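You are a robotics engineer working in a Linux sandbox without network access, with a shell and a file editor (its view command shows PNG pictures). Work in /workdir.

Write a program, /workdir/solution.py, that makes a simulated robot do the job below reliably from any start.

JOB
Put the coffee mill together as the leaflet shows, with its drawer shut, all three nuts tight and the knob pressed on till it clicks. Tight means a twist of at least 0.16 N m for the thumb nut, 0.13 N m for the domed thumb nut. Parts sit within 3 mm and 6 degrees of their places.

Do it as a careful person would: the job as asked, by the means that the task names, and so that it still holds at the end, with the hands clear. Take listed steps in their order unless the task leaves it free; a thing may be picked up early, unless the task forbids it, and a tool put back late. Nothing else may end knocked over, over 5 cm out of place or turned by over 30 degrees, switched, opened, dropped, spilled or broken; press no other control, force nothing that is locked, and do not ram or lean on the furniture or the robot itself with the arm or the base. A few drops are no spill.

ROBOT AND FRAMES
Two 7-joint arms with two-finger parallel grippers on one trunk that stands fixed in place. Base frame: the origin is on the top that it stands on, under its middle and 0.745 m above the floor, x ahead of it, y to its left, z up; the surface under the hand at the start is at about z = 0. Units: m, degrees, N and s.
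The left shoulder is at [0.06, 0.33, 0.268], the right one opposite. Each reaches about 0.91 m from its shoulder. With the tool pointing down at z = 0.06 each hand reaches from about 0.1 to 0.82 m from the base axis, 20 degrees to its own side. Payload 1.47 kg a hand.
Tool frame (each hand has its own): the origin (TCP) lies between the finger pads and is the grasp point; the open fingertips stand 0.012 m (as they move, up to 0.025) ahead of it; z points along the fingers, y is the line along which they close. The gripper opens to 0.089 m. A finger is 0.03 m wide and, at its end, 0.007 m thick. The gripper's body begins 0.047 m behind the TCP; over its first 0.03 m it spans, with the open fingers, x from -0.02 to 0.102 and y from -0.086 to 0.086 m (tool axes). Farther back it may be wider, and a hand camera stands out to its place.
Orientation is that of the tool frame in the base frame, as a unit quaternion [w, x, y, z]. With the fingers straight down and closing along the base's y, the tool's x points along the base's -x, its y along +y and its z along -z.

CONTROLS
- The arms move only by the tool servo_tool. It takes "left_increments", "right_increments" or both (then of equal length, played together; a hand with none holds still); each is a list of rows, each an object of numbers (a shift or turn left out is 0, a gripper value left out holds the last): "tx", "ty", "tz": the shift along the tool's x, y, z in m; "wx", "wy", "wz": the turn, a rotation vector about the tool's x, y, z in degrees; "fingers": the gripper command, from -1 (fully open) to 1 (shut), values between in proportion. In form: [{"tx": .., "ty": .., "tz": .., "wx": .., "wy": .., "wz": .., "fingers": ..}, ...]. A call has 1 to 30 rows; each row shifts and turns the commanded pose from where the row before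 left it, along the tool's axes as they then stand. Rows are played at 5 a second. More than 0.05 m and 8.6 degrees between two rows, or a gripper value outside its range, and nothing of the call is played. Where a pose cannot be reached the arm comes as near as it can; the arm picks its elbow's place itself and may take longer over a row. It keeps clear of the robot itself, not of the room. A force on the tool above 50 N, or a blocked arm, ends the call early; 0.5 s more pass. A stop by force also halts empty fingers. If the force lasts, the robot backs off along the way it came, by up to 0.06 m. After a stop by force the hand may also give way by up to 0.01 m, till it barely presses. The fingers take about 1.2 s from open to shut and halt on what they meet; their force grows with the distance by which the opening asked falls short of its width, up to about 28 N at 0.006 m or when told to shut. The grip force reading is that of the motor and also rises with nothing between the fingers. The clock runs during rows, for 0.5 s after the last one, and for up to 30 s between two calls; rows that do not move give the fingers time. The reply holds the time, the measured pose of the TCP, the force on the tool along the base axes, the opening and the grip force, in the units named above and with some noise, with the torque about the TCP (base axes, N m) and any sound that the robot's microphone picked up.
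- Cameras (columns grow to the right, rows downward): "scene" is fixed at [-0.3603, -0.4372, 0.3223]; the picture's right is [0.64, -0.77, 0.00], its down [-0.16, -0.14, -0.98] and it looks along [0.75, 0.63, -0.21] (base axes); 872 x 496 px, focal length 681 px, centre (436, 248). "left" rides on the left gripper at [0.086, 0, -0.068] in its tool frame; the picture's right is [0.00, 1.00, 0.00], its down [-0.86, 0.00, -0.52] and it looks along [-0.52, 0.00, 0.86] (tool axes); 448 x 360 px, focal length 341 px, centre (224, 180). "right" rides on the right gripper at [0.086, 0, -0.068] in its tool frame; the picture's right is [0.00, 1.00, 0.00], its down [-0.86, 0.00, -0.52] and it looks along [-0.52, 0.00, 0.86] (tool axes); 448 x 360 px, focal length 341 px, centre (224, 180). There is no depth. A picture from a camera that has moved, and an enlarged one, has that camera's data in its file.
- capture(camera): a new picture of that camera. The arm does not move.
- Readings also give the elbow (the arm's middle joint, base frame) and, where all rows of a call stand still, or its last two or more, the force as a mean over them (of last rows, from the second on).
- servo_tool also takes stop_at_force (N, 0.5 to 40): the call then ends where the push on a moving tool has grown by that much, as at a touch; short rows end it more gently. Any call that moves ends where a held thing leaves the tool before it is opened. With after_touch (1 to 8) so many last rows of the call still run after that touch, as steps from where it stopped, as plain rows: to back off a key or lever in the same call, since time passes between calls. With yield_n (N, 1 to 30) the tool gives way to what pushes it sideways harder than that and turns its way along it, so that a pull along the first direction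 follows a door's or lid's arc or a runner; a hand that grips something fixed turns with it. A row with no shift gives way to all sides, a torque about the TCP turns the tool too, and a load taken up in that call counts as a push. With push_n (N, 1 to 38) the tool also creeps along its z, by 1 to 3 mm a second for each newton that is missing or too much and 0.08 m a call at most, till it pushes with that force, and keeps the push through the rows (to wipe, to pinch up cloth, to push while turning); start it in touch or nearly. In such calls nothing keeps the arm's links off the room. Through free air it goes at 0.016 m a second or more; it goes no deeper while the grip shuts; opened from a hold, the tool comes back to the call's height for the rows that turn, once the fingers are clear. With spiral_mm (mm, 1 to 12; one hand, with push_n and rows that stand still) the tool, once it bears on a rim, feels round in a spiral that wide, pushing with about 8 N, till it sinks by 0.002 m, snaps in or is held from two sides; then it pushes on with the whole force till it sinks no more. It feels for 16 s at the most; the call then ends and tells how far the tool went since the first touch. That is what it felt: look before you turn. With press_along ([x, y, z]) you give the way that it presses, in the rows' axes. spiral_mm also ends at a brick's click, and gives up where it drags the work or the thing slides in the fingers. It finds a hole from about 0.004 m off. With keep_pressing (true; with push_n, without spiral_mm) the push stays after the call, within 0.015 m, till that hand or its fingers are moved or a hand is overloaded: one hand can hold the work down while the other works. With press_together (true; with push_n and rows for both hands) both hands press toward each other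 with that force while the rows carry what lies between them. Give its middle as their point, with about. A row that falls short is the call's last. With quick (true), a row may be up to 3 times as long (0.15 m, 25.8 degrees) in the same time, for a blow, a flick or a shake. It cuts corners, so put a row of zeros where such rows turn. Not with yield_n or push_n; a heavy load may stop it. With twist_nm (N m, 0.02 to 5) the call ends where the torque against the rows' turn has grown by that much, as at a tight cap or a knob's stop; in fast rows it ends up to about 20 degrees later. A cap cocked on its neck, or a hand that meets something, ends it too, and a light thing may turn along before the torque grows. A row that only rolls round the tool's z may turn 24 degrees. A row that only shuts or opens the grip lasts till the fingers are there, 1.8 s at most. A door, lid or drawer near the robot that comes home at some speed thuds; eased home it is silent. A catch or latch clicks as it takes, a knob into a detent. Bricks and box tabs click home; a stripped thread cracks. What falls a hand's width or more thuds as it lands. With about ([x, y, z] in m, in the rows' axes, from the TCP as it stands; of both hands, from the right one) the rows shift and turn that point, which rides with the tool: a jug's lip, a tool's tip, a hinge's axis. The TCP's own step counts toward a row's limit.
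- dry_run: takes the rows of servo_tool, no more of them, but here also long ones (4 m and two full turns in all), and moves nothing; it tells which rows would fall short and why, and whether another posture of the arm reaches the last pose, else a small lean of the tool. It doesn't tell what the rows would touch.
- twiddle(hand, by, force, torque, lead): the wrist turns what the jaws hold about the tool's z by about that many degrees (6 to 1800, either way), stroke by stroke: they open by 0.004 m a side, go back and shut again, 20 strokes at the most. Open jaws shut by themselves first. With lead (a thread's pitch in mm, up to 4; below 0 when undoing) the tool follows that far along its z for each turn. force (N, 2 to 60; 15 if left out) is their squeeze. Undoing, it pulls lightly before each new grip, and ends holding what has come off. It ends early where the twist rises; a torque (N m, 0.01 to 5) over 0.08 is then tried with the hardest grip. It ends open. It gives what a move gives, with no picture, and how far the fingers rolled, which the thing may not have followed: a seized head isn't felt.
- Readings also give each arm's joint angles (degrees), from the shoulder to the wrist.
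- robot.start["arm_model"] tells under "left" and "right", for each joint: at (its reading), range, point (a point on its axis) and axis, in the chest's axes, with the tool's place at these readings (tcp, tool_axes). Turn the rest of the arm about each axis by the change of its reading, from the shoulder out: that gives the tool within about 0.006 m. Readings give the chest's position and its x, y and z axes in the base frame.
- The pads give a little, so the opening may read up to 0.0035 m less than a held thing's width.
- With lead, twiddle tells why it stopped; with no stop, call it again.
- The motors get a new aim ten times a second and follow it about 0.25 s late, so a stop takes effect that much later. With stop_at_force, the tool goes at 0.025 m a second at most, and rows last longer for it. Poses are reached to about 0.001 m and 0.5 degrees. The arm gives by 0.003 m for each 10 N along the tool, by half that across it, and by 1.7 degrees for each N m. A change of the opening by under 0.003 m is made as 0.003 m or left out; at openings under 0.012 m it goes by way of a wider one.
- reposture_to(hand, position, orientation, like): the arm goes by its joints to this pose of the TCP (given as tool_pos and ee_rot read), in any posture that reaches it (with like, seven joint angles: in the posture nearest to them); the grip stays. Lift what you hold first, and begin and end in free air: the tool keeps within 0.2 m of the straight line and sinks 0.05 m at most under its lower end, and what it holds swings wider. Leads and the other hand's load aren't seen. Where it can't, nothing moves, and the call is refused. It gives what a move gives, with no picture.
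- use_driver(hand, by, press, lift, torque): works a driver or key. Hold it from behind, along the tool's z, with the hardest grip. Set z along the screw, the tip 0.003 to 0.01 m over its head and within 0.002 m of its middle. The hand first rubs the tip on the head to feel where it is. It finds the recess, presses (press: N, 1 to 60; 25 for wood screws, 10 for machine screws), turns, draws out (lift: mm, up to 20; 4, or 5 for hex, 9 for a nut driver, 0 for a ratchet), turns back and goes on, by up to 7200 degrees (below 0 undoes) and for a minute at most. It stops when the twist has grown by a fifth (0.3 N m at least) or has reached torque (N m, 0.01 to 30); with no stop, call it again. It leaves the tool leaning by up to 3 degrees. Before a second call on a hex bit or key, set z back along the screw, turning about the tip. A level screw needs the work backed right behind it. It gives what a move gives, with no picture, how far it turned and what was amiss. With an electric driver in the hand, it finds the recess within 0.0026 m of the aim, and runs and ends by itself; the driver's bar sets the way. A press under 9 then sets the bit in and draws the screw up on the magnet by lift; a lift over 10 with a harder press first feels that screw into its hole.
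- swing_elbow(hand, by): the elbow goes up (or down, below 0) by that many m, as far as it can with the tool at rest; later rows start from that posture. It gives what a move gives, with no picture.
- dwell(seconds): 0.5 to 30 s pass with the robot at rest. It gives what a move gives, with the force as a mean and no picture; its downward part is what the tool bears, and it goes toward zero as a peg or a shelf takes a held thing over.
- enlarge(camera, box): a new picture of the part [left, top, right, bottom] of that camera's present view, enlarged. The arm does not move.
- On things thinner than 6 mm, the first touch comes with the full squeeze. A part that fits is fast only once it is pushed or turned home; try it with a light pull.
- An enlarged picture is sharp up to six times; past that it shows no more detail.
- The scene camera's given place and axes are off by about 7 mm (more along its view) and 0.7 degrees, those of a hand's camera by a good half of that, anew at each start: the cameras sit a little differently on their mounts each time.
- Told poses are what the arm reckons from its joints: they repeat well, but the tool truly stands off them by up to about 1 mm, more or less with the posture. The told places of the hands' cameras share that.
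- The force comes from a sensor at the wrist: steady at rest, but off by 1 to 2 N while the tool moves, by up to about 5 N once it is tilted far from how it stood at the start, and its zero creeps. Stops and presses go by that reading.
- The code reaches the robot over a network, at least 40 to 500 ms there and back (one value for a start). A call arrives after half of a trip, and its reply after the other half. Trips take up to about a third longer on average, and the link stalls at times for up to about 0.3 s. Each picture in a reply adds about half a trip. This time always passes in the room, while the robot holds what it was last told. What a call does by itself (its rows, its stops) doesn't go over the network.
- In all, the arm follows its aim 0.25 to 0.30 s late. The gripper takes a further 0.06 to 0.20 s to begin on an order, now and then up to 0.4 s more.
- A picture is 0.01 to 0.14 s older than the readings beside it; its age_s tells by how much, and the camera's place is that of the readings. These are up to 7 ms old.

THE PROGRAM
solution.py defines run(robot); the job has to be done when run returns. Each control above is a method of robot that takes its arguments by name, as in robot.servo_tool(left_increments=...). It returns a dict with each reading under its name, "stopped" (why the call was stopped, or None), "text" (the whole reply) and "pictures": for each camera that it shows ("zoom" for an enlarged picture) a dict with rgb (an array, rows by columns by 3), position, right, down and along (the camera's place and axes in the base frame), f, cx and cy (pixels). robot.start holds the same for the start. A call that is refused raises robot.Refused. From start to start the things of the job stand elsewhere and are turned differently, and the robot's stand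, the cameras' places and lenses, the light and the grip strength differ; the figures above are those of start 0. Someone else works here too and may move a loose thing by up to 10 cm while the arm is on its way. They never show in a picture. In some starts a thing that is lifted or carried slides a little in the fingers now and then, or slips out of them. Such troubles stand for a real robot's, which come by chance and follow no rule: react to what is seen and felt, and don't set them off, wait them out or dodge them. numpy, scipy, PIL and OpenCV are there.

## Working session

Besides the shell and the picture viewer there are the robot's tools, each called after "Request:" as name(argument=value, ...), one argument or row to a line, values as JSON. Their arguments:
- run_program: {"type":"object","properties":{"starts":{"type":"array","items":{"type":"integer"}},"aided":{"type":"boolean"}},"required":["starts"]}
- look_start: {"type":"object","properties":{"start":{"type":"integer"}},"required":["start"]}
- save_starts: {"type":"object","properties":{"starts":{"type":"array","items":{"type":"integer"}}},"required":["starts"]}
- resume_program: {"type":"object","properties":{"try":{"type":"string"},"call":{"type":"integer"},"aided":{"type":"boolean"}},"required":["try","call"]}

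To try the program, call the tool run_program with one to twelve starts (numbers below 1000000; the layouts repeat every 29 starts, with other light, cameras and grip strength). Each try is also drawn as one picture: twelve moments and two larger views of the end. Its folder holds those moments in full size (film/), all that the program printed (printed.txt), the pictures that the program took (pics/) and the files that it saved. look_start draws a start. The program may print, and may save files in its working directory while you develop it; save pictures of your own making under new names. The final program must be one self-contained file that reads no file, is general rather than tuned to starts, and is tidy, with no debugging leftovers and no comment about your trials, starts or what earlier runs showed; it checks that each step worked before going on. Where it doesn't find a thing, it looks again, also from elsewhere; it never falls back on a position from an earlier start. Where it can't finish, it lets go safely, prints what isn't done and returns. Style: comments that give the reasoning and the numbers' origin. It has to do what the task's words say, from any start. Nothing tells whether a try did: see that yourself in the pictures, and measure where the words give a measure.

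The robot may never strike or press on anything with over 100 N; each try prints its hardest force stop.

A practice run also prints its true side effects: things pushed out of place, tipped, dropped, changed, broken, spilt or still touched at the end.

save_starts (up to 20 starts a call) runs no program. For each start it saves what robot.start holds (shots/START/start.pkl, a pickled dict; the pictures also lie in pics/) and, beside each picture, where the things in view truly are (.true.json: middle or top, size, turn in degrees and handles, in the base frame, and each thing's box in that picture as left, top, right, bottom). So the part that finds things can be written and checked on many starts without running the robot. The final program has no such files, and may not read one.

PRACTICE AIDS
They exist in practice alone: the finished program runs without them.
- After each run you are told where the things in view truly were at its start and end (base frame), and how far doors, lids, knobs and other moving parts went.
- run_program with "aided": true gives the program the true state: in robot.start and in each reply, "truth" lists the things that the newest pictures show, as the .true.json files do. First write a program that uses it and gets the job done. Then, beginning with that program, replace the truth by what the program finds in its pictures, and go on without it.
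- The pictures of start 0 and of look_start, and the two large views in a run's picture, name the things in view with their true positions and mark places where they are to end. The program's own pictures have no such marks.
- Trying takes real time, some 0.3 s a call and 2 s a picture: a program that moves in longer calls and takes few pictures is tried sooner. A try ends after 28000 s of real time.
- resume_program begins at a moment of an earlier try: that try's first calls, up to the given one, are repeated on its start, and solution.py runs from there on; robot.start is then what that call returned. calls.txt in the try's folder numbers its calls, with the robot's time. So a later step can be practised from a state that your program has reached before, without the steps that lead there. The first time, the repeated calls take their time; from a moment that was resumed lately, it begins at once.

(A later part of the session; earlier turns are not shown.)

```bash
cd /workdir && cat src/g_work.py
```

```text
# ---------------------------------------------------------------------------------------------
# The two hands in the scene: getting about, looking, picking up and putting down.
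# ---------------------------------------------------------------------------------------------
class Bench:
    def __init__(self, robot):
        readings = dict(robot.start)
        self.hands = [Hand(robot, name, readings) for name in ("right", "left")]
        self.scene = Scene(kit(), [hand.shoulder for hand in self.hands])

    def other(self, hand):
        return self.hands[hand is self.hands[0]]

    def hand_for(self, point):
        """The hand on whose side of the case the point lies."""
        return self.hands[int(point[1] > self.scene.case.pose[1, 3])]

    def round_about(self, hand, *but):
        return self.scene.solids(hand.part, *but) + self.other(hand).solids()

    # ---- getting about ----

    def routes(self, hand, goal):
        """Ways to the goal, the lower ones first: straight up, by the joints through some postures, and straight down.

        Long straight moves would wind the spare joint up little by little, till the arm sticks.
        """
        start = hand.pose
        lowest_top = min(start[2, 3], goal[2, 3])
        if norm(start[:2, 3] - goal[:2, 3]) > 130:
            # On a long way a load is kept low, in case it falls, but above the cloths.
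            lowest_top = max(lowest_top, 120) if hand.part else CRUISING
        for unwind, top in itertools.product((False, True), lowest_top + np.array([0, 30, 65, 110, 160, 220, 290])):
            up, over = raised(start, top), raised(goal, top)
            first, last = hand.joints.solve(up, hand.read("joint angles")), hand.plain_posture(over)
            if first is not None and last is not None:
                # With the upper arm upright, the first and third joints can undo each other.
                upright = [[first[0] + k * first[2], 0, (1 - k) * first[2], 100, 0, 80, first[6]] for k in (0, 1)]
                yield up, np.array([first, *upright * unwind, last]), over

    def travel(self, hand, goal):
        """Takes the hand, with what it holds, to the goal by the first way that is free."""
        points, solids, ends = hand.points(), self.round_about(hand), (hand.pose, goal)
        room = [gap(apply(end, points), solids) for end in ends]

        def free(pose):
            # Close to the ends the way can't be wider than it is there.
            away = [norm(pose[:2, 3] - end[:2, 3]) + 2 * apart(pose, end)[1] for end in ends]
            need = min(20, *(min(r - 1, r / 2, 5) + 0.3 * a for r, a in zip(room, away))) - 0.5
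            return gap(apply(pose, points), solids, need + 1) > need

        far, turned = apart(*ends)
        if far < 130 and turned < 20 and all(map(free, between(*ends, 15))) and hand.reaches(goal):
            return hand.move(goal, 25.0)
        refusals = 0
        for up, postures, over in self.routes(hand, goal):
            across = [hand.joints.forward(a + t * (b - a)) for a, b in zip(postures, postures[1:])
                      for t in np.linspace(0, 1, int(norm(b - a) / 4) + 2)]
            if refusals < 4 and all(map(free, between(hand.pose, up, 18) + across + between(over, goal, 18))):
                if apart(hand.pose, up)[0] > 3:
                    hand.move(up, 25.0 if hand.part else 40.0)
                if not all(map(hand.reposture, postures[1:])):
                    refusals += 1
                    trace("refused", postures)
                elif apart(hand.pose, goal)[0] < 3:
                    return None
                elif hand.reaches(goal):
                    return self.descend(hand, goal)
                else:
                    break
        raise Setback(f"the {hand.name} hand has no free way")

    def descend(self, hand, goal):
        """The last of the way down is felt, since something may have been moved there."""
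        low = np.clip(130 - apply(goal, hand.points())[:, 2].min(), 0, (hand.pose - goal)[2, 3])
        low *= low > 10
        if (hand.pose - goal)[2, 3] > low + 3:
            hand.move(shift(z=low) @ goal, 25.0 if hand.part else 40.0)
        if low and hand.feel(goal, 8.0, 5.0):
            hand.move(raised(hand.pose, CRUISING), 25.0)
            raise Obstructed(goal[:3, 3])

    def park(self, hand):
        if apart(hand.pose, hand.parking)[0] > 20:
            self.travel(hand, hand.parking)

    # ---- looking ----

    def view(self, hand, target, distance, bearing, pitch, unlike=(), blockers=()):
        """Brings the camera about so far from the target, from another side than the pictures `unlike`."""
        self.park(self.other(hand))
        options = []
        for farther, round_by, steeper in itertools.product((0, 50, -40), range(-180, 180, 20), (0, -14, 14)):
            tool = camera_pose(target, distance + farther, bearing + round_by, pitch + steeper)
            eye = (tool @ CAMERA)[:3, 3]
            cost = 0.6 * hand.strain(tool) + (round_by / 70) ** 2 + (steeper / 20) ** 2 + (farther / 70) ** 2
            cost += sum((max(0, 38 - angle(eye - target, p.eye - target)) / 9) ** 2 for p in unlike)
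            options.append((cost, tool, eye))
        options = [option for option in sorted(options, key=lambda o: o[0])[:60] if option[0] < np.inf]
        around = target + 12.0 * np.array([X, -X, Y, -Y, Z])

        def hidden(eye):
            return sum(shape.hides(apply(inv(at), around), apply(inv(at), eye)).sum() for shape, at in blockers)

        tries = 0
        for _, tool, _ in sorted(options, key=lambda o: o[0] + hidden(o[2])):
            if tries < 8 and gap(apply(tool, hand.points()), self.scene.solids(hand.part), 30) > 25:
                try:
                    return self.travel(hand, tool)
                except Setback:
                    tries += 1
        raise Setback(f"the {hand.name} hand finds no place to look from")

    def look_closer(self, point, radius, hand=None, blockers=None):
        """Enlarged pictures of the point from two sides, one from each for every radius given."""
        hand, pictures, radii = hand or self.hand_for(point), [], np.atleast_1d(radius)
        blockers = self.scene.blockers() if blockers is None else blockers
        for _ in range(2):
            bearing = twist_of(hand.pose)
            self.view(hand, point, max(250, 2.6 * radii[0]), bearing, 59, pictures[:1], blockers)
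            pictures += [hand.look(point, r) for r in radii]
        return pictures

    def look_sideways(self, hand, shots):
        """Pictures (target, radius) from where the hand is and from either side, without turning it.

        Seen like this, what is left of the camera's error is the same for a part and for its seat.
        """
        home, pictures = hand.pose, [[hand.look(*shot)] for shot in shots]
        points, solids = hand.points(), self.round_about(hand)
        for aside in (1, -1):
            for offset in ((0, 50, -10), (0, 45, -45), (-30, 30, -40), (30, 20, -50)):
                goal = home @ shift(*np.multiply(offset, (1, aside, 1)))
                way = np.vstack([apply(pose, points) for pose in between(hand.pose, goal, 15)[1:]])
                if hand.stretch(goal) > 195 and gap(way, solids) > 6:
                    hand.move(goal)
                    for series, shot in zip(pictures, shots):
                        series.append(hand.look(*shot))
                    break
        self.travel(hand, home)
        return pictures

    def survey(self, distance=340, pitch=75, rows=(230, 450)):
        """Whole pictures of all the table within reach, each hand taking its side."""
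        pictures = {}
        for hand, columns in zip(self.hands, ((-370, -230, -90, 50), (520, 380, 240, 100))):
            pictures[hand] = []
            for i, y in enumerate(columns):
                for x in rows[::1 if i % 2 else -1]:
                    target = np.array([x, y, 0.0])
                    bearing = heading(target - hand.shoulder) + 45 * hand.side
                    self.view(hand, target, distance, hand.side * max(0, hand.side * bearing), pitch)
                    pictures[hand].append(hand.look())
        return pictures

    def get_bearings(self):
        """Surveys the table and finds out how the hands' cameras sit."""
        pictures, tips = self.survey(), {}
        for hand in self.hands[::-1]:
            hand.wood = wood_colour(pictures[hand])
            self.view(hand, np.array([230.0, 90.0, 0.0]), 380, 30 * hand.side, 59)
            shots = [hand.look(apply(hand.pose, (0, y, 0)), 27) for y in (-48, 48)]
            hand.open_to(30)
            hand.wait(0.2)
            shots.append(hand.look(apply(hand.pose, (0, 0, 10)), 30))
            hand.open_to(FULL_OPEN)
            tips[hand] = [(pose, picture) for picture in shots for _, pose in picture.blockers]
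            for picture in shots:
                picture.blockers = []
            hand.mount = rough_mount(tips[hand])
            for picture in pictures[hand]:
                picture.wood = hand.wood
                picture.set_mount(hand.mount)
        everything = sum(pictures.values(), [])
        if not self.scene.find_case(everything):
            raise Setback("the case wasn't found")
        for hand in self.hands:
            top, of_case = apply(self.scene.case.pose, (0, 0, CASE_TOP)), []
            for distance, bearing, pitch in ((230, 0, 59), (370, 0, 70), (330, 70, 50), (270, 140, 70)):
                self.view(hand, top, distance, hand.side * bearing, pitch)
                of_case.append(hand.look(top, 120))
            self.scene.case.pose, hand.mount = calibrate(hand.mount, self.scene.case.pose, of_case, tips[hand])
            trace("mount", hand.name, hand.mount[:3, 3], rotvec(hand.mount), self.scene.case.pose[:3, 3], agreement(CASE, self.scene.case.pose, of_case))
            for picture in pictures[hand]:
                picture.set_mount(hand.mount)
        self.scene.find_surroundings(everything)
        self.scene.find_parts(everything, self.look_closer)

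    def look_on_mill(self, part, point):
        """Looks for a part that has come to lie on the mill: at that point, and where its colours show."""
        shape, blockers, top = part.shape, self.scene.blockers(), apply(self.scene.case.pose, 110 * Z)
        pictures = self.look_closer(top, 105, blockers=[])
        self.measure_case(pictures)
        levels = [stuff_maps(pictures, height, blockers) for height in (CASE_TOP + 8, 115, 138)]
        for maps in levels:
            maps[~footprint(CASE, self.scene.case.pose, 10)] = 0
        for spot in (point[:2], *spots(shape, levels, 3)):
            sure, pose = recognise(shape, spot, pictures, (0, 40 if shape.period else 180), blockers, (60, 160))
            trace("on mill", part.name, spot, round(sure, 2), show=(pictures, [(shape, pose)]))
            if sure > 0.5:
                part.pose = pose
                return True
        return False

    def look_round(self, point):
        """Whole pictures of the table round that point, from three sides."""
        hand, pictures = self.hand_for(point), []
        for _ in range(3):
            self.view(hand, point * [1, 1, 0], 400, twist_of(hand.pose), 72, pictures)
            pictures.append(hand.look())
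        return pictures

    def take_stock(self, point):
        """Checks the places of the case and the loose parts near that point, and finds those that have been moved."""
        scene, pictures = self.scene, self.look_round(point)
        if norm(scene.case.pose[:2, 3] - point[:2]) < 260:
            top = apply(scene.case.pose, CASE_TOP * Z)
            if not self.measure_case(self.look_closer(top, 110, blockers=[])):
                self.look_for(scene.case, top)
        for part in scene.parts:
            if part.pose is None or part.due is not None or any(hand.part is part for hand in self.hands):
                continue
            blockers = scene.blockers(part)
            views = best_views(pictures, part.middle, blockers)
            if views and settle(part.shape, [part.pose], views, blockers, (2, 2, 2, 3, 3, 3))[0] < 0.35:
                part.lose()
        scene.find_parts(pictures, self.look_closer)

    def look_for(self, thing, point):
        """Finds a part, or the case, that isn't where it was: first round that point, then all over the table."""
        scene = self.scene
        over_mill = thing is not scene.case and norm(point[:2] - scene.case.pose[:2, 3]) < 130 and point[2] > 60
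        for survey in (None, (340, 75, (230, 450)), (400, 62, (190, 490))):
            pictures = sum(self.survey(*survey).values(), []) if survey else self.look_round(point)
            if thing is scene.case and scene.find_case(pictures):
                return
            if over_mill and not survey and self.look_on_mill(thing, point):
                return
            scene.find_parts(pictures, self.look_closer)
            if thing is not scene.case and thing.pose is not None:
                return
        raise Lost(f"the {thing.name} is nowhere to be seen")

    def measure(self, part, pictures, slack=None):
        """Fits a resting part anew, and gives the belief with the pose."""
        shape, blockers = part.shape, self.scene.blockers(part)
        pose = fit(shape, part.pose, pictures, (4, 3, 2, 1.5, 1.2, 0.8, 0.6), slack, blockers)
        pose = levelled(shape, pose, pictures, blockers)
        sure = agreement(shape, pose, pictures, blockers)
        if not shape.period:
            # Any turn of a round part on its axis is an accident of the fit.
            pose[:3, :3] = (turn(swing(part.pose[:3, 2], pose[:3, 2])) @ part.pose)[:3, :3]
        return sure, pose

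    def measure_case(self, pictures, *but):
        """Fits the case anew, and with it all that is on it.  Tells whether it is still about where it was."""
        scene = self.scene
        blockers = scene.blockers(scene.case, *but)
        pose = fit(CASE, scene.case.pose, pictures, (6, 4, 3, 2, 1.2, 0.8, 0.6), (5, 5, 2, 0.1, 0.1, 3), blockers)
        sure = agreement(CASE, pose, pictures, blockers)
        trace("case", round(sure, 2), (pose - scene.case.pose)[:3, 3], rotvec(pose @ inv(scene.case.pose))[2], show=(pictures, [(CASE, pose)]))
        if sure > 0.45:
            scene.move_mill(pose)
        return sure > 0.45

    def look_at_mill(self, hand, focus, radius):
        """Measures the case from where the hand is, and gives enlarged pictures of the focus."""
        top = apply(self.scene.case.pose, CASE_TOP * Z)
        wide, close = self.look_sideways(hand, [(top, 110), (focus, radius)])
        if not self.measure_case(wide, hand.part) and not self.measure_case(self.look_closer(top, 110, hand, []), hand.part):
            self.look_for(self.scene.case, top)
            raise Setback("the case has moved")
        return close

    # ---- picking up ----

    def pick(self, part, plan):
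        hand, shape, part.pose = plan.hand, part.shape, plan.start
        trace("plan", part.name, plan.hand.name, round(plan.cost, 1), "tilt", round(angle((part.pose @ plan.grip)[:3, 2], -Z)), "grip", plan.grip[:3, 3], plan.spread)
        part.failures.append((hand, part.pose @ plan.grip))
        self.park(self.other(hand))
        self.travel(hand, part.pose @ plan.grip @ shift(z=-STAND_OFF))
        hand.open_to(plan.width + plan.spread)
        pictures, = self.look_sideways(hand, [(part.middle, shape.radius + 8)])
        sure, pose = self.measure(part, pictures)
        trace("before pick", round(sure, 2), apply(pose, shape.middle) - part.middle, round(tilt_of(pose), 1), show=(pictures, [(shape, pose)]))
        tool = pose @ plan.grip
        far, turned = apart(tool, part.pose @ plan.grip)
        part.pose = pose
        if sure < 0.45 or far > 6 or turned > 10:
            part.failures.pop()
            part.pose = self.scene.rested(shape, pose)
            if sure < 0.45:
                part.lose()
            raise Setback(f"the {part.name} isn't where it was")
        hand.move(tool @ shift(z=-STAND_OFF), step=15.0)
        blocked = hand.feel(tool, 6.0, 5.0)
        if not blocked or apart(hand.pose, tool)[0] < 2:
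            hand.align(hand.pose @ shift(z=-0.7) if blocked else tool)
            hand.open_to(0)
            hand.wait(0.2)
        trace("gripped", blocked, hand.opening, plan.width, hand.read("wrist_force"))
        # The pads give by up to 3.5 mm.
        if not max(plan.width - 4.5, 0.4) < hand.opening < plan.width + 2.5:
            hand.open_to(plan.width + plan.spread)
            hand.move(hand.pose @ shift(z=-STAND_OFF), step=15.0)
            raise Setback(f"the grip on the {part.name} failed")
        # The shutting fingers draw the part to their middle.
        hand.hold = shift(y=-(inv(hand.pose) @ tool)[1, 3]) @ inv(hand.pose) @ pose
        hand.part, hand.gripped = part, hand.opening
        hand.last_seen = self.see_in_hand(hand, hand.hold, slack=(2, 1, 2, 3, 6, 3))
        part.failures.pop()
        hand.move(shift(z=20) @ hand.pose, step=8.0)

    def see_in_hand(self, hand, near, search=False, slack=(2, 0.2, 2, 0.5, 6, 1)):
        """The belief in the held part's pose as the hand's camera shows it, and that pose in the tool frame.

        Between flat pads a part can only slide in their plane, and swing round the line across them.
        """
        shape = hand.part.shape
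        picture = hand.look(apply(hand.pose @ near, shape.middle), shape.radius + 10)
        tool = picture.tool
        picture.blockers = fingers(tool, hand.opening) + self.scene.blockers(hand.part)
        starts = [tool @ near]
        if search:
            shifts = lattice(1.5, (-12, 12), (0, 0), (-6, 15)) @ tool[:3, :3].T
            swung = [spun(starts[0], apply(tool, 18 * Z), by * tool[:3, 1]) for by in range(-18, 19, 6)]
            merits = [scan(shape, pose, shifts, [picture], 1.2) for pose in swung]
            starts += [shift(shifts[merits[i].argmax()]) @ swung[i] for i in np.argsort(-np.max(merits, 1))[:4]]
        poses = [fit(shape, pose, [picture], (2.5, 1.5, 1, 0.6, 0.4, 0.3), slack, (), tool[:3, :3]) for pose in starts]
        # A big swing needs good evidence.
        sure, pose = max(((agreement(shape, pose, [picture]), pose) for pose in poses),
                         key=lambda found: found[0] - apart(found[1], starts[0])[1] / 150)
        trace("in hand", round(sure, 2), apply(inv(tool) @ pose, shape.middle) - apply(near, shape.middle), rotvec(inv(tool) @ pose @ inv(near)), show=([picture], [(shape, pose)]))
        return sure, inv(tool) @ pose

    def slide_seen(self, hand):
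        """The belief and the pose that the camera gives for the held part, if that has slid in the fingers."""
        sure_before, before = hand.last_seen
        sure, seen = self.see_in_hand(hand, before)
        if sure < 0.85 * sure_before:
            sure, seen = self.see_in_hand(hand, before, search=True)
        centre = shift(hand.part.shape.middle)
        far, turned = apart(seen @ centre, before @ centre)
        # One picture places a part to about 0.7 mm and 1.5 degrees.
        return (sure, seen) if (far > 1.8 or turned > 4) and sure > 0.65 * sure_before else None

    def has_slid(self, hand):
        """Tells whether the held part has slid in the fingers, and allows for it."""
        slid = self.slide_seen(hand)
        if slid:
            hand.hold, hand.last_seen = slid[1] @ inv(hand.last_seen[1]) @ hand.hold, slid
            hand.part.pose = hand.pose @ hand.hold
        return bool(slid)

    # ---- putting down ----

    def hover(self, hand, seat, index):
        """Brings the held part to the start of the seat's way, and measures both."""
        def go():
            self.travel(hand, seat.pose(index, seat.way[0]) @ inv(hand.hold))

        go()
        if self.has_slid(hand):
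            go()
        if seat.base not in self.scene.mill:
            return
        close = self.look_at_mill(hand, seat.pose(index)[:3, 3], hand.part.shape.radius + 12)
        for thing in (seat.base, *seat.beside):
            slack, blockers = (1, 1, 1, 0.01, 0.01, 2 if thing.shape in (CRANK, BRIDGE) else 0.01), self.scene.blockers(thing, hand.part)
            pose = fit(thing.shape, thing.pose, close, (2.5, 1.5, 1, 0.6, 0.4), slack, blockers)
            trace("base", thing.name, round(agreement(thing.shape, pose, close, blockers), 2), (pose - thing.pose)[:3, 3], rotvec(pose @ inv(thing.pose))[2], show=(close, [(thing.shape, pose)]))
            if thing is self.scene.case:
                self.scene.move_mill(pose)
            thing.pose = pose
        self.has_slid(hand)

    def lower(self, hand, seat, index):
        """Lowers the held part on to its seat by feel."""
        shape = hand.part.shape

        def tool(step=np.eye(4)):
            return seat.pose(index, step) @ inv(hand.hold)

        def short():
            return (hand.pose - tool())[2, 3]

        def rise():
            hand.move(raised(hand.pose, tool(seat.way[0])[2, 3]), 8.0)

        for doubt in (True, False):
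            hand.align(tool(seat.way[0]))
            met = hand.feel(tool(seat.way[-1]), 4.0, 5.0)
            if doubt and self.slide_seen(hand):
                # Down here the mill hides much of the part, and there is no room to set it right.
                rise()
                self.has_slid(hand)
                continue
            if not met:
                hand.align(tool(seat.way[-1]))
                met = hand.feel(shift(z=-4) @ tool(), 4.0, 3.0)
            trace("fed", met, (hand.pose - tool())[:3, 3])
            break
        if seat.base not in self.scene.mill:
            return
        for count, (aside, round_by) in enumerate(feeling_round(shape)):
            if short() < SEATED:
                return
            hand.move(shift(z=2.5) @ hand.pose)
            if count % 6 == 0 and self.slide_seen(hand):
                break
            there = shift(aside) @ spun(tool(), apply(seat.pose(index), shape.middle), round_by * Z)
            hand.align(shift(z=short()) @ there)
            hand.feel(shift(z=-4) @ there, 4.0, 2.0)
            trace("felt round", aside, round_by, (hand.pose - tool())[:3, 3], hand.read("wrist_force"))
        if short() > SEATED:
            hand.part.failures.append((hand, tool()))
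            rise()
            raise Setback(f"the {hand.part.name} doesn't go on")

    def let_go(self, hand):
        part, tool = hand.part, hand.pose
        _, spread = room_to_grip(tool, hand.gripped, (part.shape, part.pose), self.scene.solids(part))
        hand.part = None
        hand.open_to(hand.gripped + (spread or 7))
        hand.move(tool @ shift(z=-STAND_OFF), step=12.0)

    def resting_plan(self, part, keep_off, most=COSTLIEST):
        """A seat on the table and a plan for it: upright if that can be done, or else on its side."""
        def handy(place):
            # To stand the part up, a hand has to come leaning halfway over from its top.
            leaning = shift(place[:3, 3]) @ turn(Z, heading(place[:, 2])) @ turn(Y, min(45, tilt_of(place)))
            return min(hand.strain(leaning @ turn(Z, spin) @ DOWN) for hand in self.hands for spin in (0, 180)) < 1.6

        table, spots_free = Thing("table", None, np.eye(4)), self.scene.free_spots(part, keep_off)
        sideways = [turn(axis, 90) for axis in ((Y, -Y, X, -X) if part.shape.period else (Y,))]
        for attitudes in ([np.eye(4)], sideways):
            resting = [shift(z=-lowest(part.shape, pose)) @ pose for pose in attitudes]
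            places = [shift(spot) @ spin @ shift(-apply(pose, part.shape.middle) * [1, 1, 0]) @ pose
                      for spot in spots_free for spin in any_way_round(np.eye(4)) for pose in resting]
            seat = Seat(table, list(filter(handy, places)), [(0, 0, 35), (0, 0, 6)])
            plan = best_plan(self.scene, self.hands, part, seat, most)
            if plan:
                return seat, plan
        return None, None
```

```bash
cd /workdir && cat src/h_job.py
```

```text
# ---------------------------------------------------------------------------------------------
# The job.
# ---------------------------------------------------------------------------------------------
CRANK_HEADING = -90.0  # in the mill's frame: along the bridge, to the right as seen from the drawer
TRIES = 12             # for each part; setting it down to take it anew counts as one
SNUG = 0.05            # N m: clear of a free thread's drag, and under the 0.08 from which twiddle grips hard
TIGHT = {NUT: 0.22, DOME: 0.19}  # N m: 0.06 over what is asked, for the sensor's drift
PITCH = 1.0            # of all three threads


class Job(Bench):
    def __init__(self, robot):
        super().__init__(robot)
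        (self.drawer, self.spindle, _, self.hopper, self.bridge, *self.nuts, _, _, _,
         self.crank, self.dome, self.knob) = self.scene.parts
        self.finishes = {DRAWER: self.shut_drawer, NUT: self.tighten_nuts, DOME: self.tighten_dome, KNOB: self.press_knob}

    def in_mill(self, part):
        return inv(self.scene.case.pose) @ part.pose

    def squared(self, part):
        """The mill's axes at the origin of a round part, in that part's frame."""
        return turn(-rotvec(self.in_mill(part)))

    def crank_at(self, to):
        """The crank's pose when it lies level on the spindle with that heading in the mill's frame."""
        return self.spindle.pose @ self.squared(self.spindle) @ shift(z=89.6) @ turn(Z, to)

    def seat_for(self, part):
        """The heights follow from the parts' sizes.  Each way begins clear above all that the part goes over."""
        case, shape = self.scene.case, part.shape
        taken = [other.due for other in self.scene.mill[1:] if other.shape is shape]

        def lowered(base, places, high, low, rest=0.0, beside=()):
            return Seat(base, places, [(0, 0, high), (0, 0, low)], rest, beside)

        if shape is DRAWER:
            # It is let go while the fingers on its sides are still clear of the case.
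            return Seat(case, [shift(-CASE_HALF - 48.5, 0, PLINTH_TOP)], [(-53, 0, 20), (-53, 0, 1.2), (0, 0, 1.2)])
        if shape is SPINDLE:
            return lowered(case, any_way_round(shift(z=52.6)), 45, 17)
        if shape is RING:
            return lowered(case, any_way_round(shift(z=66.3)), 108, 28)
        if shape is HOPPER:
            return lowered(case, any_way_round(shift(z=CASE_TOP)), 95, 18)
        if shape is BRIDGE:
            return lowered(case, [shift(z=122) @ turn(Z, spin) for spin in (0, 180)], 55, 23)
        if shape is NUT:
            posts = [y for y in (-POST_Y, POST_Y) if not any(y * due[1, 3] > 0 for due in taken)]
            return lowered(case, [place for y in posts for place in any_way_round(shift(0, y, 130))], 38, 10, 6.0)
        if shape is LID:
            # It has 1 mm of play toward the bridge and 1.3 mm in the hopper's rim, so it goes midway.
            sides = [spin for spin in (0, 180) if not any(turn(Z, spin)[0, 0] * due[0, 0] > 0 for due in taken)]
            bridge = self.in_mill(self.bridge)
            midway = self.squared(self.hopper) @ shift((bridge - self.in_mill(self.hopper))[0, 3] / 2, 0, 34.8)
            places = [midway @ turn(Z, wrap(heading(bridge[:, 0]), 180) + spin) for spin in sides]
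            return lowered(self.hopper, places, 45, 19, beside=[self.bridge])
        if shape is WHEEL:
            return lowered(self.spindle, any_way_round(shift(z=77.4)), 50, 38)
        if shape is CRANK:
            # A loose crank sags, unless it lies along the bridge, where a thumb nut bears it.
            to = min((CRANK_HEADING, -CRANK_HEADING), key=lambda to: self.holder_for(to)[0] + 4 * (to != CRANK_HEADING))
            return lowered(self.spindle, [inv(self.spindle.pose) @ self.crank_at(to)], 38, 26)
        if shape is DOME:
            return lowered(self.spindle, any_way_round(shift(z=101.2)), 28, 10, 5.8)
        return lowered(self.crank, any_way_round(shift(CRANK_ARM, 0, 11)), 36, 15, 1.5)

    # ---- bringing a part to its seat ----

    def keep_off(self):
        """Nothing is set down where the drawer has yet to pass."""
        if self.drawer.due is not None:
            return []
        seat = self.seat_for(self.drawer)
        return [(DRAWER, seat.pose(0, step)) for step in seat.way]

    def carry(self, part, seat, plan):
        hand = plan.hand
        if not hand.part:
            self.pick(part, plan)
        try:
            self.hover(hand, seat, plan.index)
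        except Setback:
            part.failures.append((hand, (seat.pose(plan.index) if hand.part else plan.start) @ plan.grip))
            raise
        if seat.beside:
            seat.places = self.seat_for(part).places
        (self.slide_in if len(seat.way) > 2 else self.lower)(hand, seat, plan.index)
        self.let_go(hand)
        part.failures = []

    def bring(self, part):
        """Puts the part on the mill, or else does what makes that possible next time."""
        if part is self.crank and part.middle[2] < CASE_TOP and not any(hand.part for hand in self.hands):
            self.set_square()
        seat = self.seat_for(part)
        plan = best_plan(self.scene, self.hands, part, seat)
        # An awkward grip, or one that keeps failing, is worse than setting the part down to take it anew.
        limit = plan.cost - 3 if plan and len(part.failures) < 3 else COSTLIEST
        if limit > 4 and not part.shifted and self.is_clear(part, seat):
            aside, moving = self.resting_plan(part, self.keep_off(), limit)
            if moving:
                trace("setting down", aside.pose(moving.index)[:3, 3], tilt_of(aside.pose(moving.index)), plan and plan.cost)
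                self.carry(part, aside, moving)
                part.shifted = tilt_of(part.pose) < 20
                return
        if not plan:
            return self.make_room(part, seat)
        trace("to seat", part.name, round(plan.cost, 1), "tilt", round(angle((seat.pose(plan.index) @ plan.grip)[:3, 2], -Z)))
        part.shifted = False
        for hand in self.hands:
            hand.heard = ""
        self.carry(part, seat, plan)
        part.due = inv(self.scene.case.pose) @ seat.base.pose @ seat.places[plan.index]

    def in_the_way(self, part, seat):
        sweep = seat.sweep(0, part.shape.skin[:700], 8) + 50 * Z
        loose = [other for other in self.scene.parts if other.pose is not None and other.due is None and other is not part]
        return [other for other in loose if gap(sweep, [(other.shape, shift(z=50) @ other.pose)]) < 18]

    def is_clear(self, part, seat):
        return not self.in_the_way(part, seat)

    def make_room(self, part, seat):
        """Sets aside what lies in the way to the seat, or else the part's nearest neighbour."""
        loose = [other for other in self.scene.parts if other.pose is not None and other.due is None and other is not part]
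        near = sorted((o for o in loose if norm(o.middle - part.middle) < 130), key=lambda o: norm(o.middle - part.middle))
        held = [hand.part for hand in self.hands if hand.part]
        for other in held or self.in_the_way(part, seat) + near:
            aside, moving = self.resting_plan(other, self.keep_off() + [(part.shape, part.pose)] * (other is not part))
            if moving:
                trace("making room", other.name, aside.pose(moving.index)[:3, 3])
                return self.carry(other, aside, moving)
        part.lose()
        raise Setback(f"no way was found to handle the {part.name}")

    def slide_in(self, hand, seat, index):
        """The drawer has 1.5 mm of headroom, so its height is found by setting its end on the plinth."""
        before, inward = seat.pose(index, seat.way[1]) @ inv(hand.hold), seat.base.pose[:3, 0]
        hand.align(shift(z=5) @ before)
        hand.feel(shift(z=-5) @ before, 2.5, 1.0)
        trace("plinth", (hand.pose - before)[:3, 3], hand.read("wrist_force"))
        start = shift(z=hand.pose[2, 3] + 1.0 - before[2, 3]) @ before
        end = shift(-seat.way[1][0, 3] * inward) @ start
        hand.align(start)
        hand.feel(end, 4.0)
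        trace("slid", (hand.pose - end)[:3, 3], hand.read("wrist_force"))
        if (end - hand.pose)[:3, 3] @ inward > 8:
            hand.part.failures.append((hand, end))
            hand.move(start, 5.0)
            raise Setback("the drawer doesn't go in")
        hand.feel(shift(z=-4) @ hand.pose, 2.5, 1.0)

    def measure_square(self):
        """How far the spindle has to be turned for its square to lie along the bridge."""
        spindle, blockers = self.spindle, self.scene.blockers(self.spindle)
        pictures = self.look_closer(apply(spindle.pose, SQUARE.middle), 14, blockers=blockers)
        poses = [fit(SQUARE, spindle.pose @ turn(Z, spin), pictures, (2, 1.2, 0.8, 0.5, 0.3, 0.2), (2, 2, 2, 0.1, 0.1, 20), blockers)
                 for spin in range(0, 90, 10)]
        sure, pose = max(((agreement(SQUARE, pose, pictures, blockers, 0.2), pose) for pose in poses), key=lambda f: f[0])
        trace("square", (pose - spindle.pose)[:3, 3], [(round(heading(p[:, 0]) % 90), round(agreement(SQUARE, p, pictures, blockers, 0.2), 2)) for p in poses], show=(pictures, [(SQUARE, pose)]))
        if sure < 0.4:
            self.look_at_mill(self.hand_for(spindle.middle), spindle.middle, 60)
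            raise Setback("the spindle's square wasn't made out")
        spindle.pose = pose
        return wrap(-heading(self.in_mill(spindle)[:, 0]), 90)

    def set_square(self):
        """The crank has 10 degrees of play on the square, so half of that is near enough."""
        for _ in range(3):
            by = self.measure_square()
            if abs(by) < 5:
                return
            grip = self.spindle.pose @ shift(z=93) @ DOWN @ shift(z=-tip_ahead(6.6))
            tools = [grip @ turn(Z, spin) for spin in (0, 90, 180, 270)]
            hand, (above, tool, _) = self.begin([[t @ shift(z=-30), t, t @ turn(Z, -by)] for t in tools], 20, [self.spindle])
            hand.align(above)
            hand.feel(tool, 5.0, 5.0)
            hand.align(tool)
            hand.open_to(0)
            hand.move(hand.pose @ turn(Z, -by))
            hand.open_to(20)
            hand.move(hand.pose @ shift(z=-STAND_OFF), step=12.0)
            self.spindle.pose = self.spindle.pose @ turn(Z, by)
        raise Setback("the spindle's square doesn't stay as it is turned")

    # ---- work with an empty hand ----

    def best_way(self, ways, opening, touched, hands=None, also=()):
        """Of several ways (lists of tool poses) for an empty hand the best, as its cost, the hand and the way."""
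        solids, points = self.scene.solids(*touched) + list(also), hull(round(opening))
        options = [(max(map(hand.strain, way)), hand, way) for way in ways for hand in hands or self.hands]
        best = (np.inf, None, None)
        for cost, hand, way in sorted(options, key=lambda option: option[0]):
            if cost < best[0]:
                sweep = np.vstack([apply(p, points) for a, b in zip(way, way[1:]) for p in between(a, b, 10)])
                cost += tightness(gap(sweep, solids, 5))
                if cost < best[0] and all(hand.plain_posture(pose) is not None for pose in way):
                    best = cost, hand, way
        return best

    def begin(self, ways, opening, touched, hands=None):
        """Brings a hand to the start of the best of the ways."""
        _, hand, way = self.best_way(ways, opening, touched, hands)
        if not hand:
            raise Setback(f"no hand can get at the {touched[0].name}")
        if not hands:
            self.park(self.other(hand))
        hand.open_to(opening)
        self.travel(hand, way[0])
        return hand, way

    def shut_drawer(self, drawer):
        """Pushes on the drawer's knob with the edge of the shut fingers."""
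        case = self.scene.case
        drawer.due = shift(-CASE_HALF, 0, PLINTH_TOP)
        out, inward = -CASE_HALF - (inv(case.pose) @ drawer.pose)[0, 3], case.pose[:3, 0]
        knob = case.pose @ drawer.due @ shift(-23.8, 0, 21.4)
        ways = []
        for lean, spin in itertools.product((0, -15, -30), (0, 180)):
            tool = knob @ turn(Y, lean) @ shift(-16) @ turn(Z, spin) @ DOWN @ shift(z=(-3 if lean else 8) - tip_ahead(0))
            ways.append([shift(along * inward) @ tool for along in (-out - 10, 2.0)])
        hand, (_, end) = self.begin(ways, 0, [drawer])
        hand.feel(end, 10.0)
        trace("pushed", hand.name, hand.pose[:3, 3] - end[:3, 3], hand.read("wrist_force"))
        drawer.pose = shift(min(0.0, (hand.pose - end)[:3, 3] @ inward + 2.0) * inward) @ case.pose @ drawer.due
        hand.move(shift(-8 * inward) @ hand.pose, step=8.0)
        hand.move(shift(-10 * inward + 70 * Z) @ hand.pose)
        hand.open_to(FULL_OPEN)
        return None

    def turning_ways(self, nut):
        """The fingers come down to the foot of the knurl, and turn by up to 120 degrees either way."""
        site = nut.sites[0]
        grip = shift(nut.pose[:3, 3]) @ site.pose @ shift(z=site.band / 2 + (1.0 if nut.shape is NUT else -1.5) - tip_ahead(site.width))
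        return [[tool @ shift(z=-STAND_OFF), tool, tool @ turn(Z, 120), tool, tool @ turn(Z, -120)] for tool in any_way_round(grip)]

    def screw_down(self, nut, torque, hands=None):
        """Turns the nut till the twist has risen to that torque.  If that is SNUG, it stops just short of its seat."""
        hand, way = self.begin(self.turning_ways(nut), nut.sites[0].width + 13, [nut], hands)
        pictures, = self.look_sideways(hand, [(nut.middle, 22)])
        sure, pose = self.measure(nut, pictures, (3, 3, 3, 4, 4, 0.01))
        trace("before turning", round(sure, 2), (inv(self.scene.case.pose @ nut.due) @ pose)[:3, 3], round(tilt_of(pose), 1), show=(pictures, [(nut.shape, pose)]))
        if sure < 0.4 or norm((pose - nut.pose)[:2, 3]) > 3 or tilt_of(pose) > 12:
            hand.move(hand.pose @ shift(z=-20))
            self.inspect(nut)
            raise Setback(f"the {nut.name} isn't where it was")
        tool = shift(apply(pose, nut.shape.middle) - nut.middle) @ way[1]
        nut.pose = pose
        hand.move(tool @ shift(z=-STAND_OFF), step=15.0)
        hand.feel(tool, 5.0, 5.0)
        turns = (self.in_mill(nut) - nut.due)[2, 3] / PITCH + (2.5 if torque > SNUG else -0.6)
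        sunk, stopped = 0.0, ""
        while turns > 0.1 and "torque asked" not in stopped:
            # The hand drifts by a few tenths of a mm in each turn, so it is set right after every second one.
            hand.align(shift(z=-sunk) @ tool)
            reply = hand.call("twiddle", hand=hand.name, by=360.0 * min(turns, 2), lead=PITCH, torque=torque)
            stopped, sunk = reply["stopped"] or "", (tool - hand.pose)[2, 3]
            turns -= 1 if stopped else 2
            trace("twiddle", reply["stopped"], (hand.pose - tool)[:3, 3], round(hand.roll(hand.pose)), hand.opening, hand.read("wrist_force"), [l for l in reply["text"].split("truth")[0].split("\n") if l.startswith(("fingers", "strokes", "sound"))], truth_of(nut.name))
        nut.pose = shift(z=-min(sunk, (self.in_mill(nut) - nut.due)[2, 3])) @ nut.pose
        hand.move(hand.pose @ shift(z=-STAND_OFF), step=12.0)
        if torque > SNUG and "torque asked" not in stopped:
            raise Setback(f"the {nut.name} didn't get tight")
        return hand

    def tighten_nuts(self, nut):
        """A nut that is tightened alone tips the bridge up, so the first is only run down till the second is tight."""
        first, second = self.nuts
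        if nut is first:
            return self.screw_down(nut, SNUG)
        self.inspect(second, self.screw_down(second, TIGHT[NUT]))
        hand = self.screw_down(first, TIGHT[NUT])
        self.inspect(first, hand)
        return hand

    def measure_crank(self):
        """The heading of the crank on the mill.  It may have been turned any way."""
        blockers = self.scene.blockers(self.crank, self.knob if self.knob.due is not None else None)
        pictures = self.look_closer(self.crank_at(0)[:3, 3], 92, blockers=[])
        self.measure_case(pictures, self.crank, self.knob)
        poses = sorted((self.crank_at(to) for to in range(0, 360, 3)),
                       key=lambda pose: -scan(CRANK, pose, np.zeros((1, 3)), pictures, 2.0, blockers)[0])
        sure, pose = settle(CRANK, poses[:4], pictures, blockers, (3, 3, 3, 4, 4, 6))
        trace("crank", round(sure, 2), heading((inv(self.scene.case.pose) @ pose)[:, 0]), tilt_of(pose), truth_of("crank"), show=(pictures, [(CRANK, pose)]))
        if sure < 0.35:
            raise Setback("the crank wasn't made out")
        self.crank.pose = pose
        if self.knob.due is not None:
            self.knob.pose = pose @ shift(CRANK_ARM, 0, 11)
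        return heading(self.in_mill(self.crank)[:, 0])

    def point_crank(self):
        """Turns the crank to its heading with the fingers loosely astride its arm."""
        for _ in range(4):
            by = wrap(CRANK_HEADING - self.measure_crank())
            if abs(by) < 2.5:
                return
            ways = []
            for spin, total in itertools.product((0, 180), (by, by - np.copysign(360, by))):
                # The fingers have 1.2 mm of play each side, which is 1.2 degrees at their outer edges.
                arc = np.linspace(0, total + np.copysign(1.2, total), int(abs(total) / 8) + 2)
                fork = shift(41, 0, 4.5) @ turn(Z, spin) @ DOWN @ shift(z=-tip_ahead(14))
                tools = [self.crank_at(CRANK_HEADING - by + t) @ fork for t in arc]
                ways.append([tools[0] @ shift(z=-STAND_OFF), *tools])
            hand, way = self.begin(ways, 20, [self.crank, self.knob])
            hand.align(way[0])
            hand.feel(way[1], 5.0, 5.0)
            hand.open_to(14)
            hand.servo(rows_along([hand.pose, *way[1:]]) + [{}, {}], stop_at_force=8.0)
            hand.open_to(20)
            hand.move(hand.pose @ shift(z=-STAND_OFF), step=12.0)
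        raise Setback("the crank doesn't stay as it is turned")

    def holder_for(self, to):
        """The cost, the hand, its way and its opening for stopping the crank when that has this heading.

        The fingers stand astride the crank's end or, shut, in its way.  They lean far over, so that
        the other hand has room to turn.
        """
        dome = Thing("", DOME, self.crank_at(to) @ shift(z=11), self.dome.sites)
        turning, options = self.turning_ways(dome), [(np.inf, None, None, 0)]
        swept = [(PALM, way[1]) for way in turning[::2]]
        for hand in self.hands:
            strain, turner, way = self.best_way(turning, 34, [self.dome, self.crank], [self.other(hand)])
            if not turner:
                continue
            other_arm = KDTree(turner.joints.bones(turner.plain_posture(way[0])))

            def arms_apart(tool):
                angles = hand.plain_posture(tool) if hand.strain(tool) < np.inf else None
                return angles is not None and other_arm.query(hand.joints.bones(angles))[0].min() > 155

            for bearings, depth, opening in (((0, -15, 15), 9, 18.5), ((-90, -70, -110), -10, 0)):
                tools = [self.crank_at(to) @ shift(CRANK_ARM, 0, 7) @ turn(Z, bearing) @ turn(Y, lean) @ turn(Z, spin) @ DOWN
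                         @ shift(z=depth - tip_ahead(opening)) for bearing in bearings for lean in (55, 66, 78) for spin in (0, 180)]
                ways = [[tool @ shift(z=-30), tool] for tool in filter(arms_apart, tools)]
                cost, _, way = self.best_way(ways, opening, [self.crank], [hand], swept)
                options.append((strain + cost, hand, way, opening))
        return min(options, key=lambda option: option[0])

    def tighten_dome(self, dome):
        """The spindle would turn along with the nut, so the other hand stops the crank."""
        cost, holder, way, opening = self.holder_for(self.measure_crank())
        if cost == np.inf:
            raise Setback("no hand can hold the crank")
        trace("holding", cost, holder.name, opening)
        self.park(self.other(holder))
        holder.open_to(opening and opening + 7)
        self.travel(holder, way[0])
        try:
            holder.align(way[0])
            holder.feel(way[1], 5.0, 5.0)
            holder.open_to(opening)
            hand = self.screw_down(dome, TIGHT[DOME], [self.other(holder)])
        finally:
            holder.open_to(opening and opening + 7)
            holder.move(holder.pose @ shift(z=-50), step=12.0)
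            self.park(holder)
        return hand

    def press_knob(self, knob):
        """Presses with the shut fingers, harder and harder, till it clicks."""
        def clicked():
            return any(sound in hand.heard for hand in self.hands for sound in ("snap", "click"))

        top = shift(knob.pose[:3, 3]) @ shift(z=KNOB.high[2]) @ DOWN @ shift(z=PAD_END - tip_ahead(0))
        hand, (_, end) = self.begin([[tool @ shift(z=-15), tool @ shift(z=4)] for tool in any_way_round(top)], 0, [knob])
        hand.feel(end, 3.0, 2.0)
        trace("on knob", (hand.pose - top)[:3, 3], truth_of("knob"))
        for force in (14.0, 26.0, 38.0):
            hand.servo([{}] * 10, push_n=force)
            trace("pressed", force, (hand.pose - top)[:3, 3], hand.read("wrist_force"), [h.heard for h in self.hands], truth_of("knob"))
            if clicked():
                break
        # The arm gives under the push, so the first 10 mm or so of the way back only ease that.
        hand.servo(rows_along(between(hand.pose, hand.pose @ shift(z=-STAND_OFF - 10), 6.0)) + [{}, {}])
        hand.open_to(FULL_OPEN)
        self.measure_crank()
        if not clicked():
            self.inspect(knob)
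            raise Setback("the knob didn't click")

    # ---- checking ----

    def misfit(self, part):
        """How far the part is from its place: the shift of its middle in the mill's frame, and the angle."""
        pose, due, middle = self.in_mill(part), part.due, part.shape.middle
        if part in (self.crank, self.knob):
            due = turn(Z, heading(apply(pose, middle)) - heading(apply(due, middle))) @ due
        return apply(pose, middle) - apply(due, middle), apart(pose, due)[1] if part.shape.period else tilt_of(pose)

    def inspect(self, part, hand=None):
        """Makes sure by pictures that the part sits in its place.  Before it is taken off, a second look is taken."""
        radius = part.shape.radius + 10
        for near in ([True] if hand else []) + [False]:
            if near:
                pictures = self.look_at_mill(hand, part.middle, radius)
            else:
                point = apply(part.pose, (-10, 0, 25)) if part is self.drawer else part.middle
                both = self.look_closer(point, (radius, 130), hand, self.scene.blockers(part))
                self.measure_case(both[1::2])
                pictures = both[::2]
            sure, part.pose = self.measure(part, pictures, (3, 3, 3, 4, 4, 4))
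            off, turned = self.misfit(part)
            trace("inspect", part.name, round(sure, 2), off, round(turned, 1), truth_of(part.name), show=(pictures, [(part.shape, part.pose)]))
            # A crank sags by up to 6 degrees till its nut is tight.
            sag = part is self.crank and not self.dome.done
            if sure > 0.4 and norm(off) < 2.5 + 1.5 * sag and turned < 4.5 + 3.5 * sag:
                return
        if sure <= 0.4:
            part.lose()
        elif part.shape not in self.finishes or norm(off[1:] if part is self.drawer else off[:2]) > 3:
            part.due = None
        raise Setback(f"the {part.name} doesn't sit right")

    def fit_part(self, part):
        """One try at a step of the leaflet.  Tells whether it is done."""
        if part.pose is None:
            self.look_for(part, self.scene.case.middle if part.missed_at is None else part.missed_at)
        if part.due is None:
            self.bring(part)
        if part.due is None:
            return False
        hand = min(self.hands, key=lambda hand: norm(hand.pose[:3, 3] - part.middle))
        self.inspect(part, self.finishes[part.shape](part) if part.shape in self.finishes else hand)
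        if part in (self.dome, self.knob):
            self.point_crank()
        return True

    def assemble(self):
        """Takes the steps in order.  If a part has come off again, it goes back to that step."""
        tries, doubt = collections.Counter(), None
        while todo := [part for part in self.scene.parts if not part.done]:
            part = todo[0]
            tries[part] += 1
            if tries[part] > TRIES:
                return
            try:
                if doubt is not None:
                    point, doubt = doubt, None
                    self.take_stock(point)
                part.done = self.fit_part(part)
                checkpoint(self, part)
            except (Setback, self.hands[0].robot.Refused) as setback:
                print(f"Trying again, as {setback}.")
                tries[part] += 4 * isinstance(setback, Lost)
                doubt = setback.point if isinstance(setback, Obstructed) else None
            for part in self.scene.parts:
                part.done &= part.due is not None

    def stand_clear(self):
        """Sets down what is still held, and takes both hands out of the way."""
        for hand in sorted(self.hands, key=lambda hand: hand.pose[2, 3], reverse=True):
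            for step in (self.set_aside, self.put_down, self.park):
                with contextlib.suppress(Setback, hand.robot.Refused):
                    if hand.part or step == self.park:
                        step(hand)

    def set_aside(self, hand):
        aside, moving = self.resting_plan(hand.part, [])
        if moving:
            self.carry(hand.part, aside, moving)

    def put_down(self, hand):
        hand.feel(shift(z=-lowest(hand.part.shape, hand.part.pose) - 3) @ hand.pose, 4.0, 5.0)
        self.let_go(hand)


def run(robot):
    job = Job(robot)
    for _ in range(3):
        try:
            job.get_bearings()
        except (Setback, robot.Refused) as setback:
            print(f"Looking again, as {setback}.")
        else:
            checkpoint(job, None)
            job.assemble()
            break
    job.stand_clear()
    left = [part.name for part in job.scene.parts if not part.done]
    print("Not fitted: " + ", ".join(left) + "." if left else "The mill is put together.")
```

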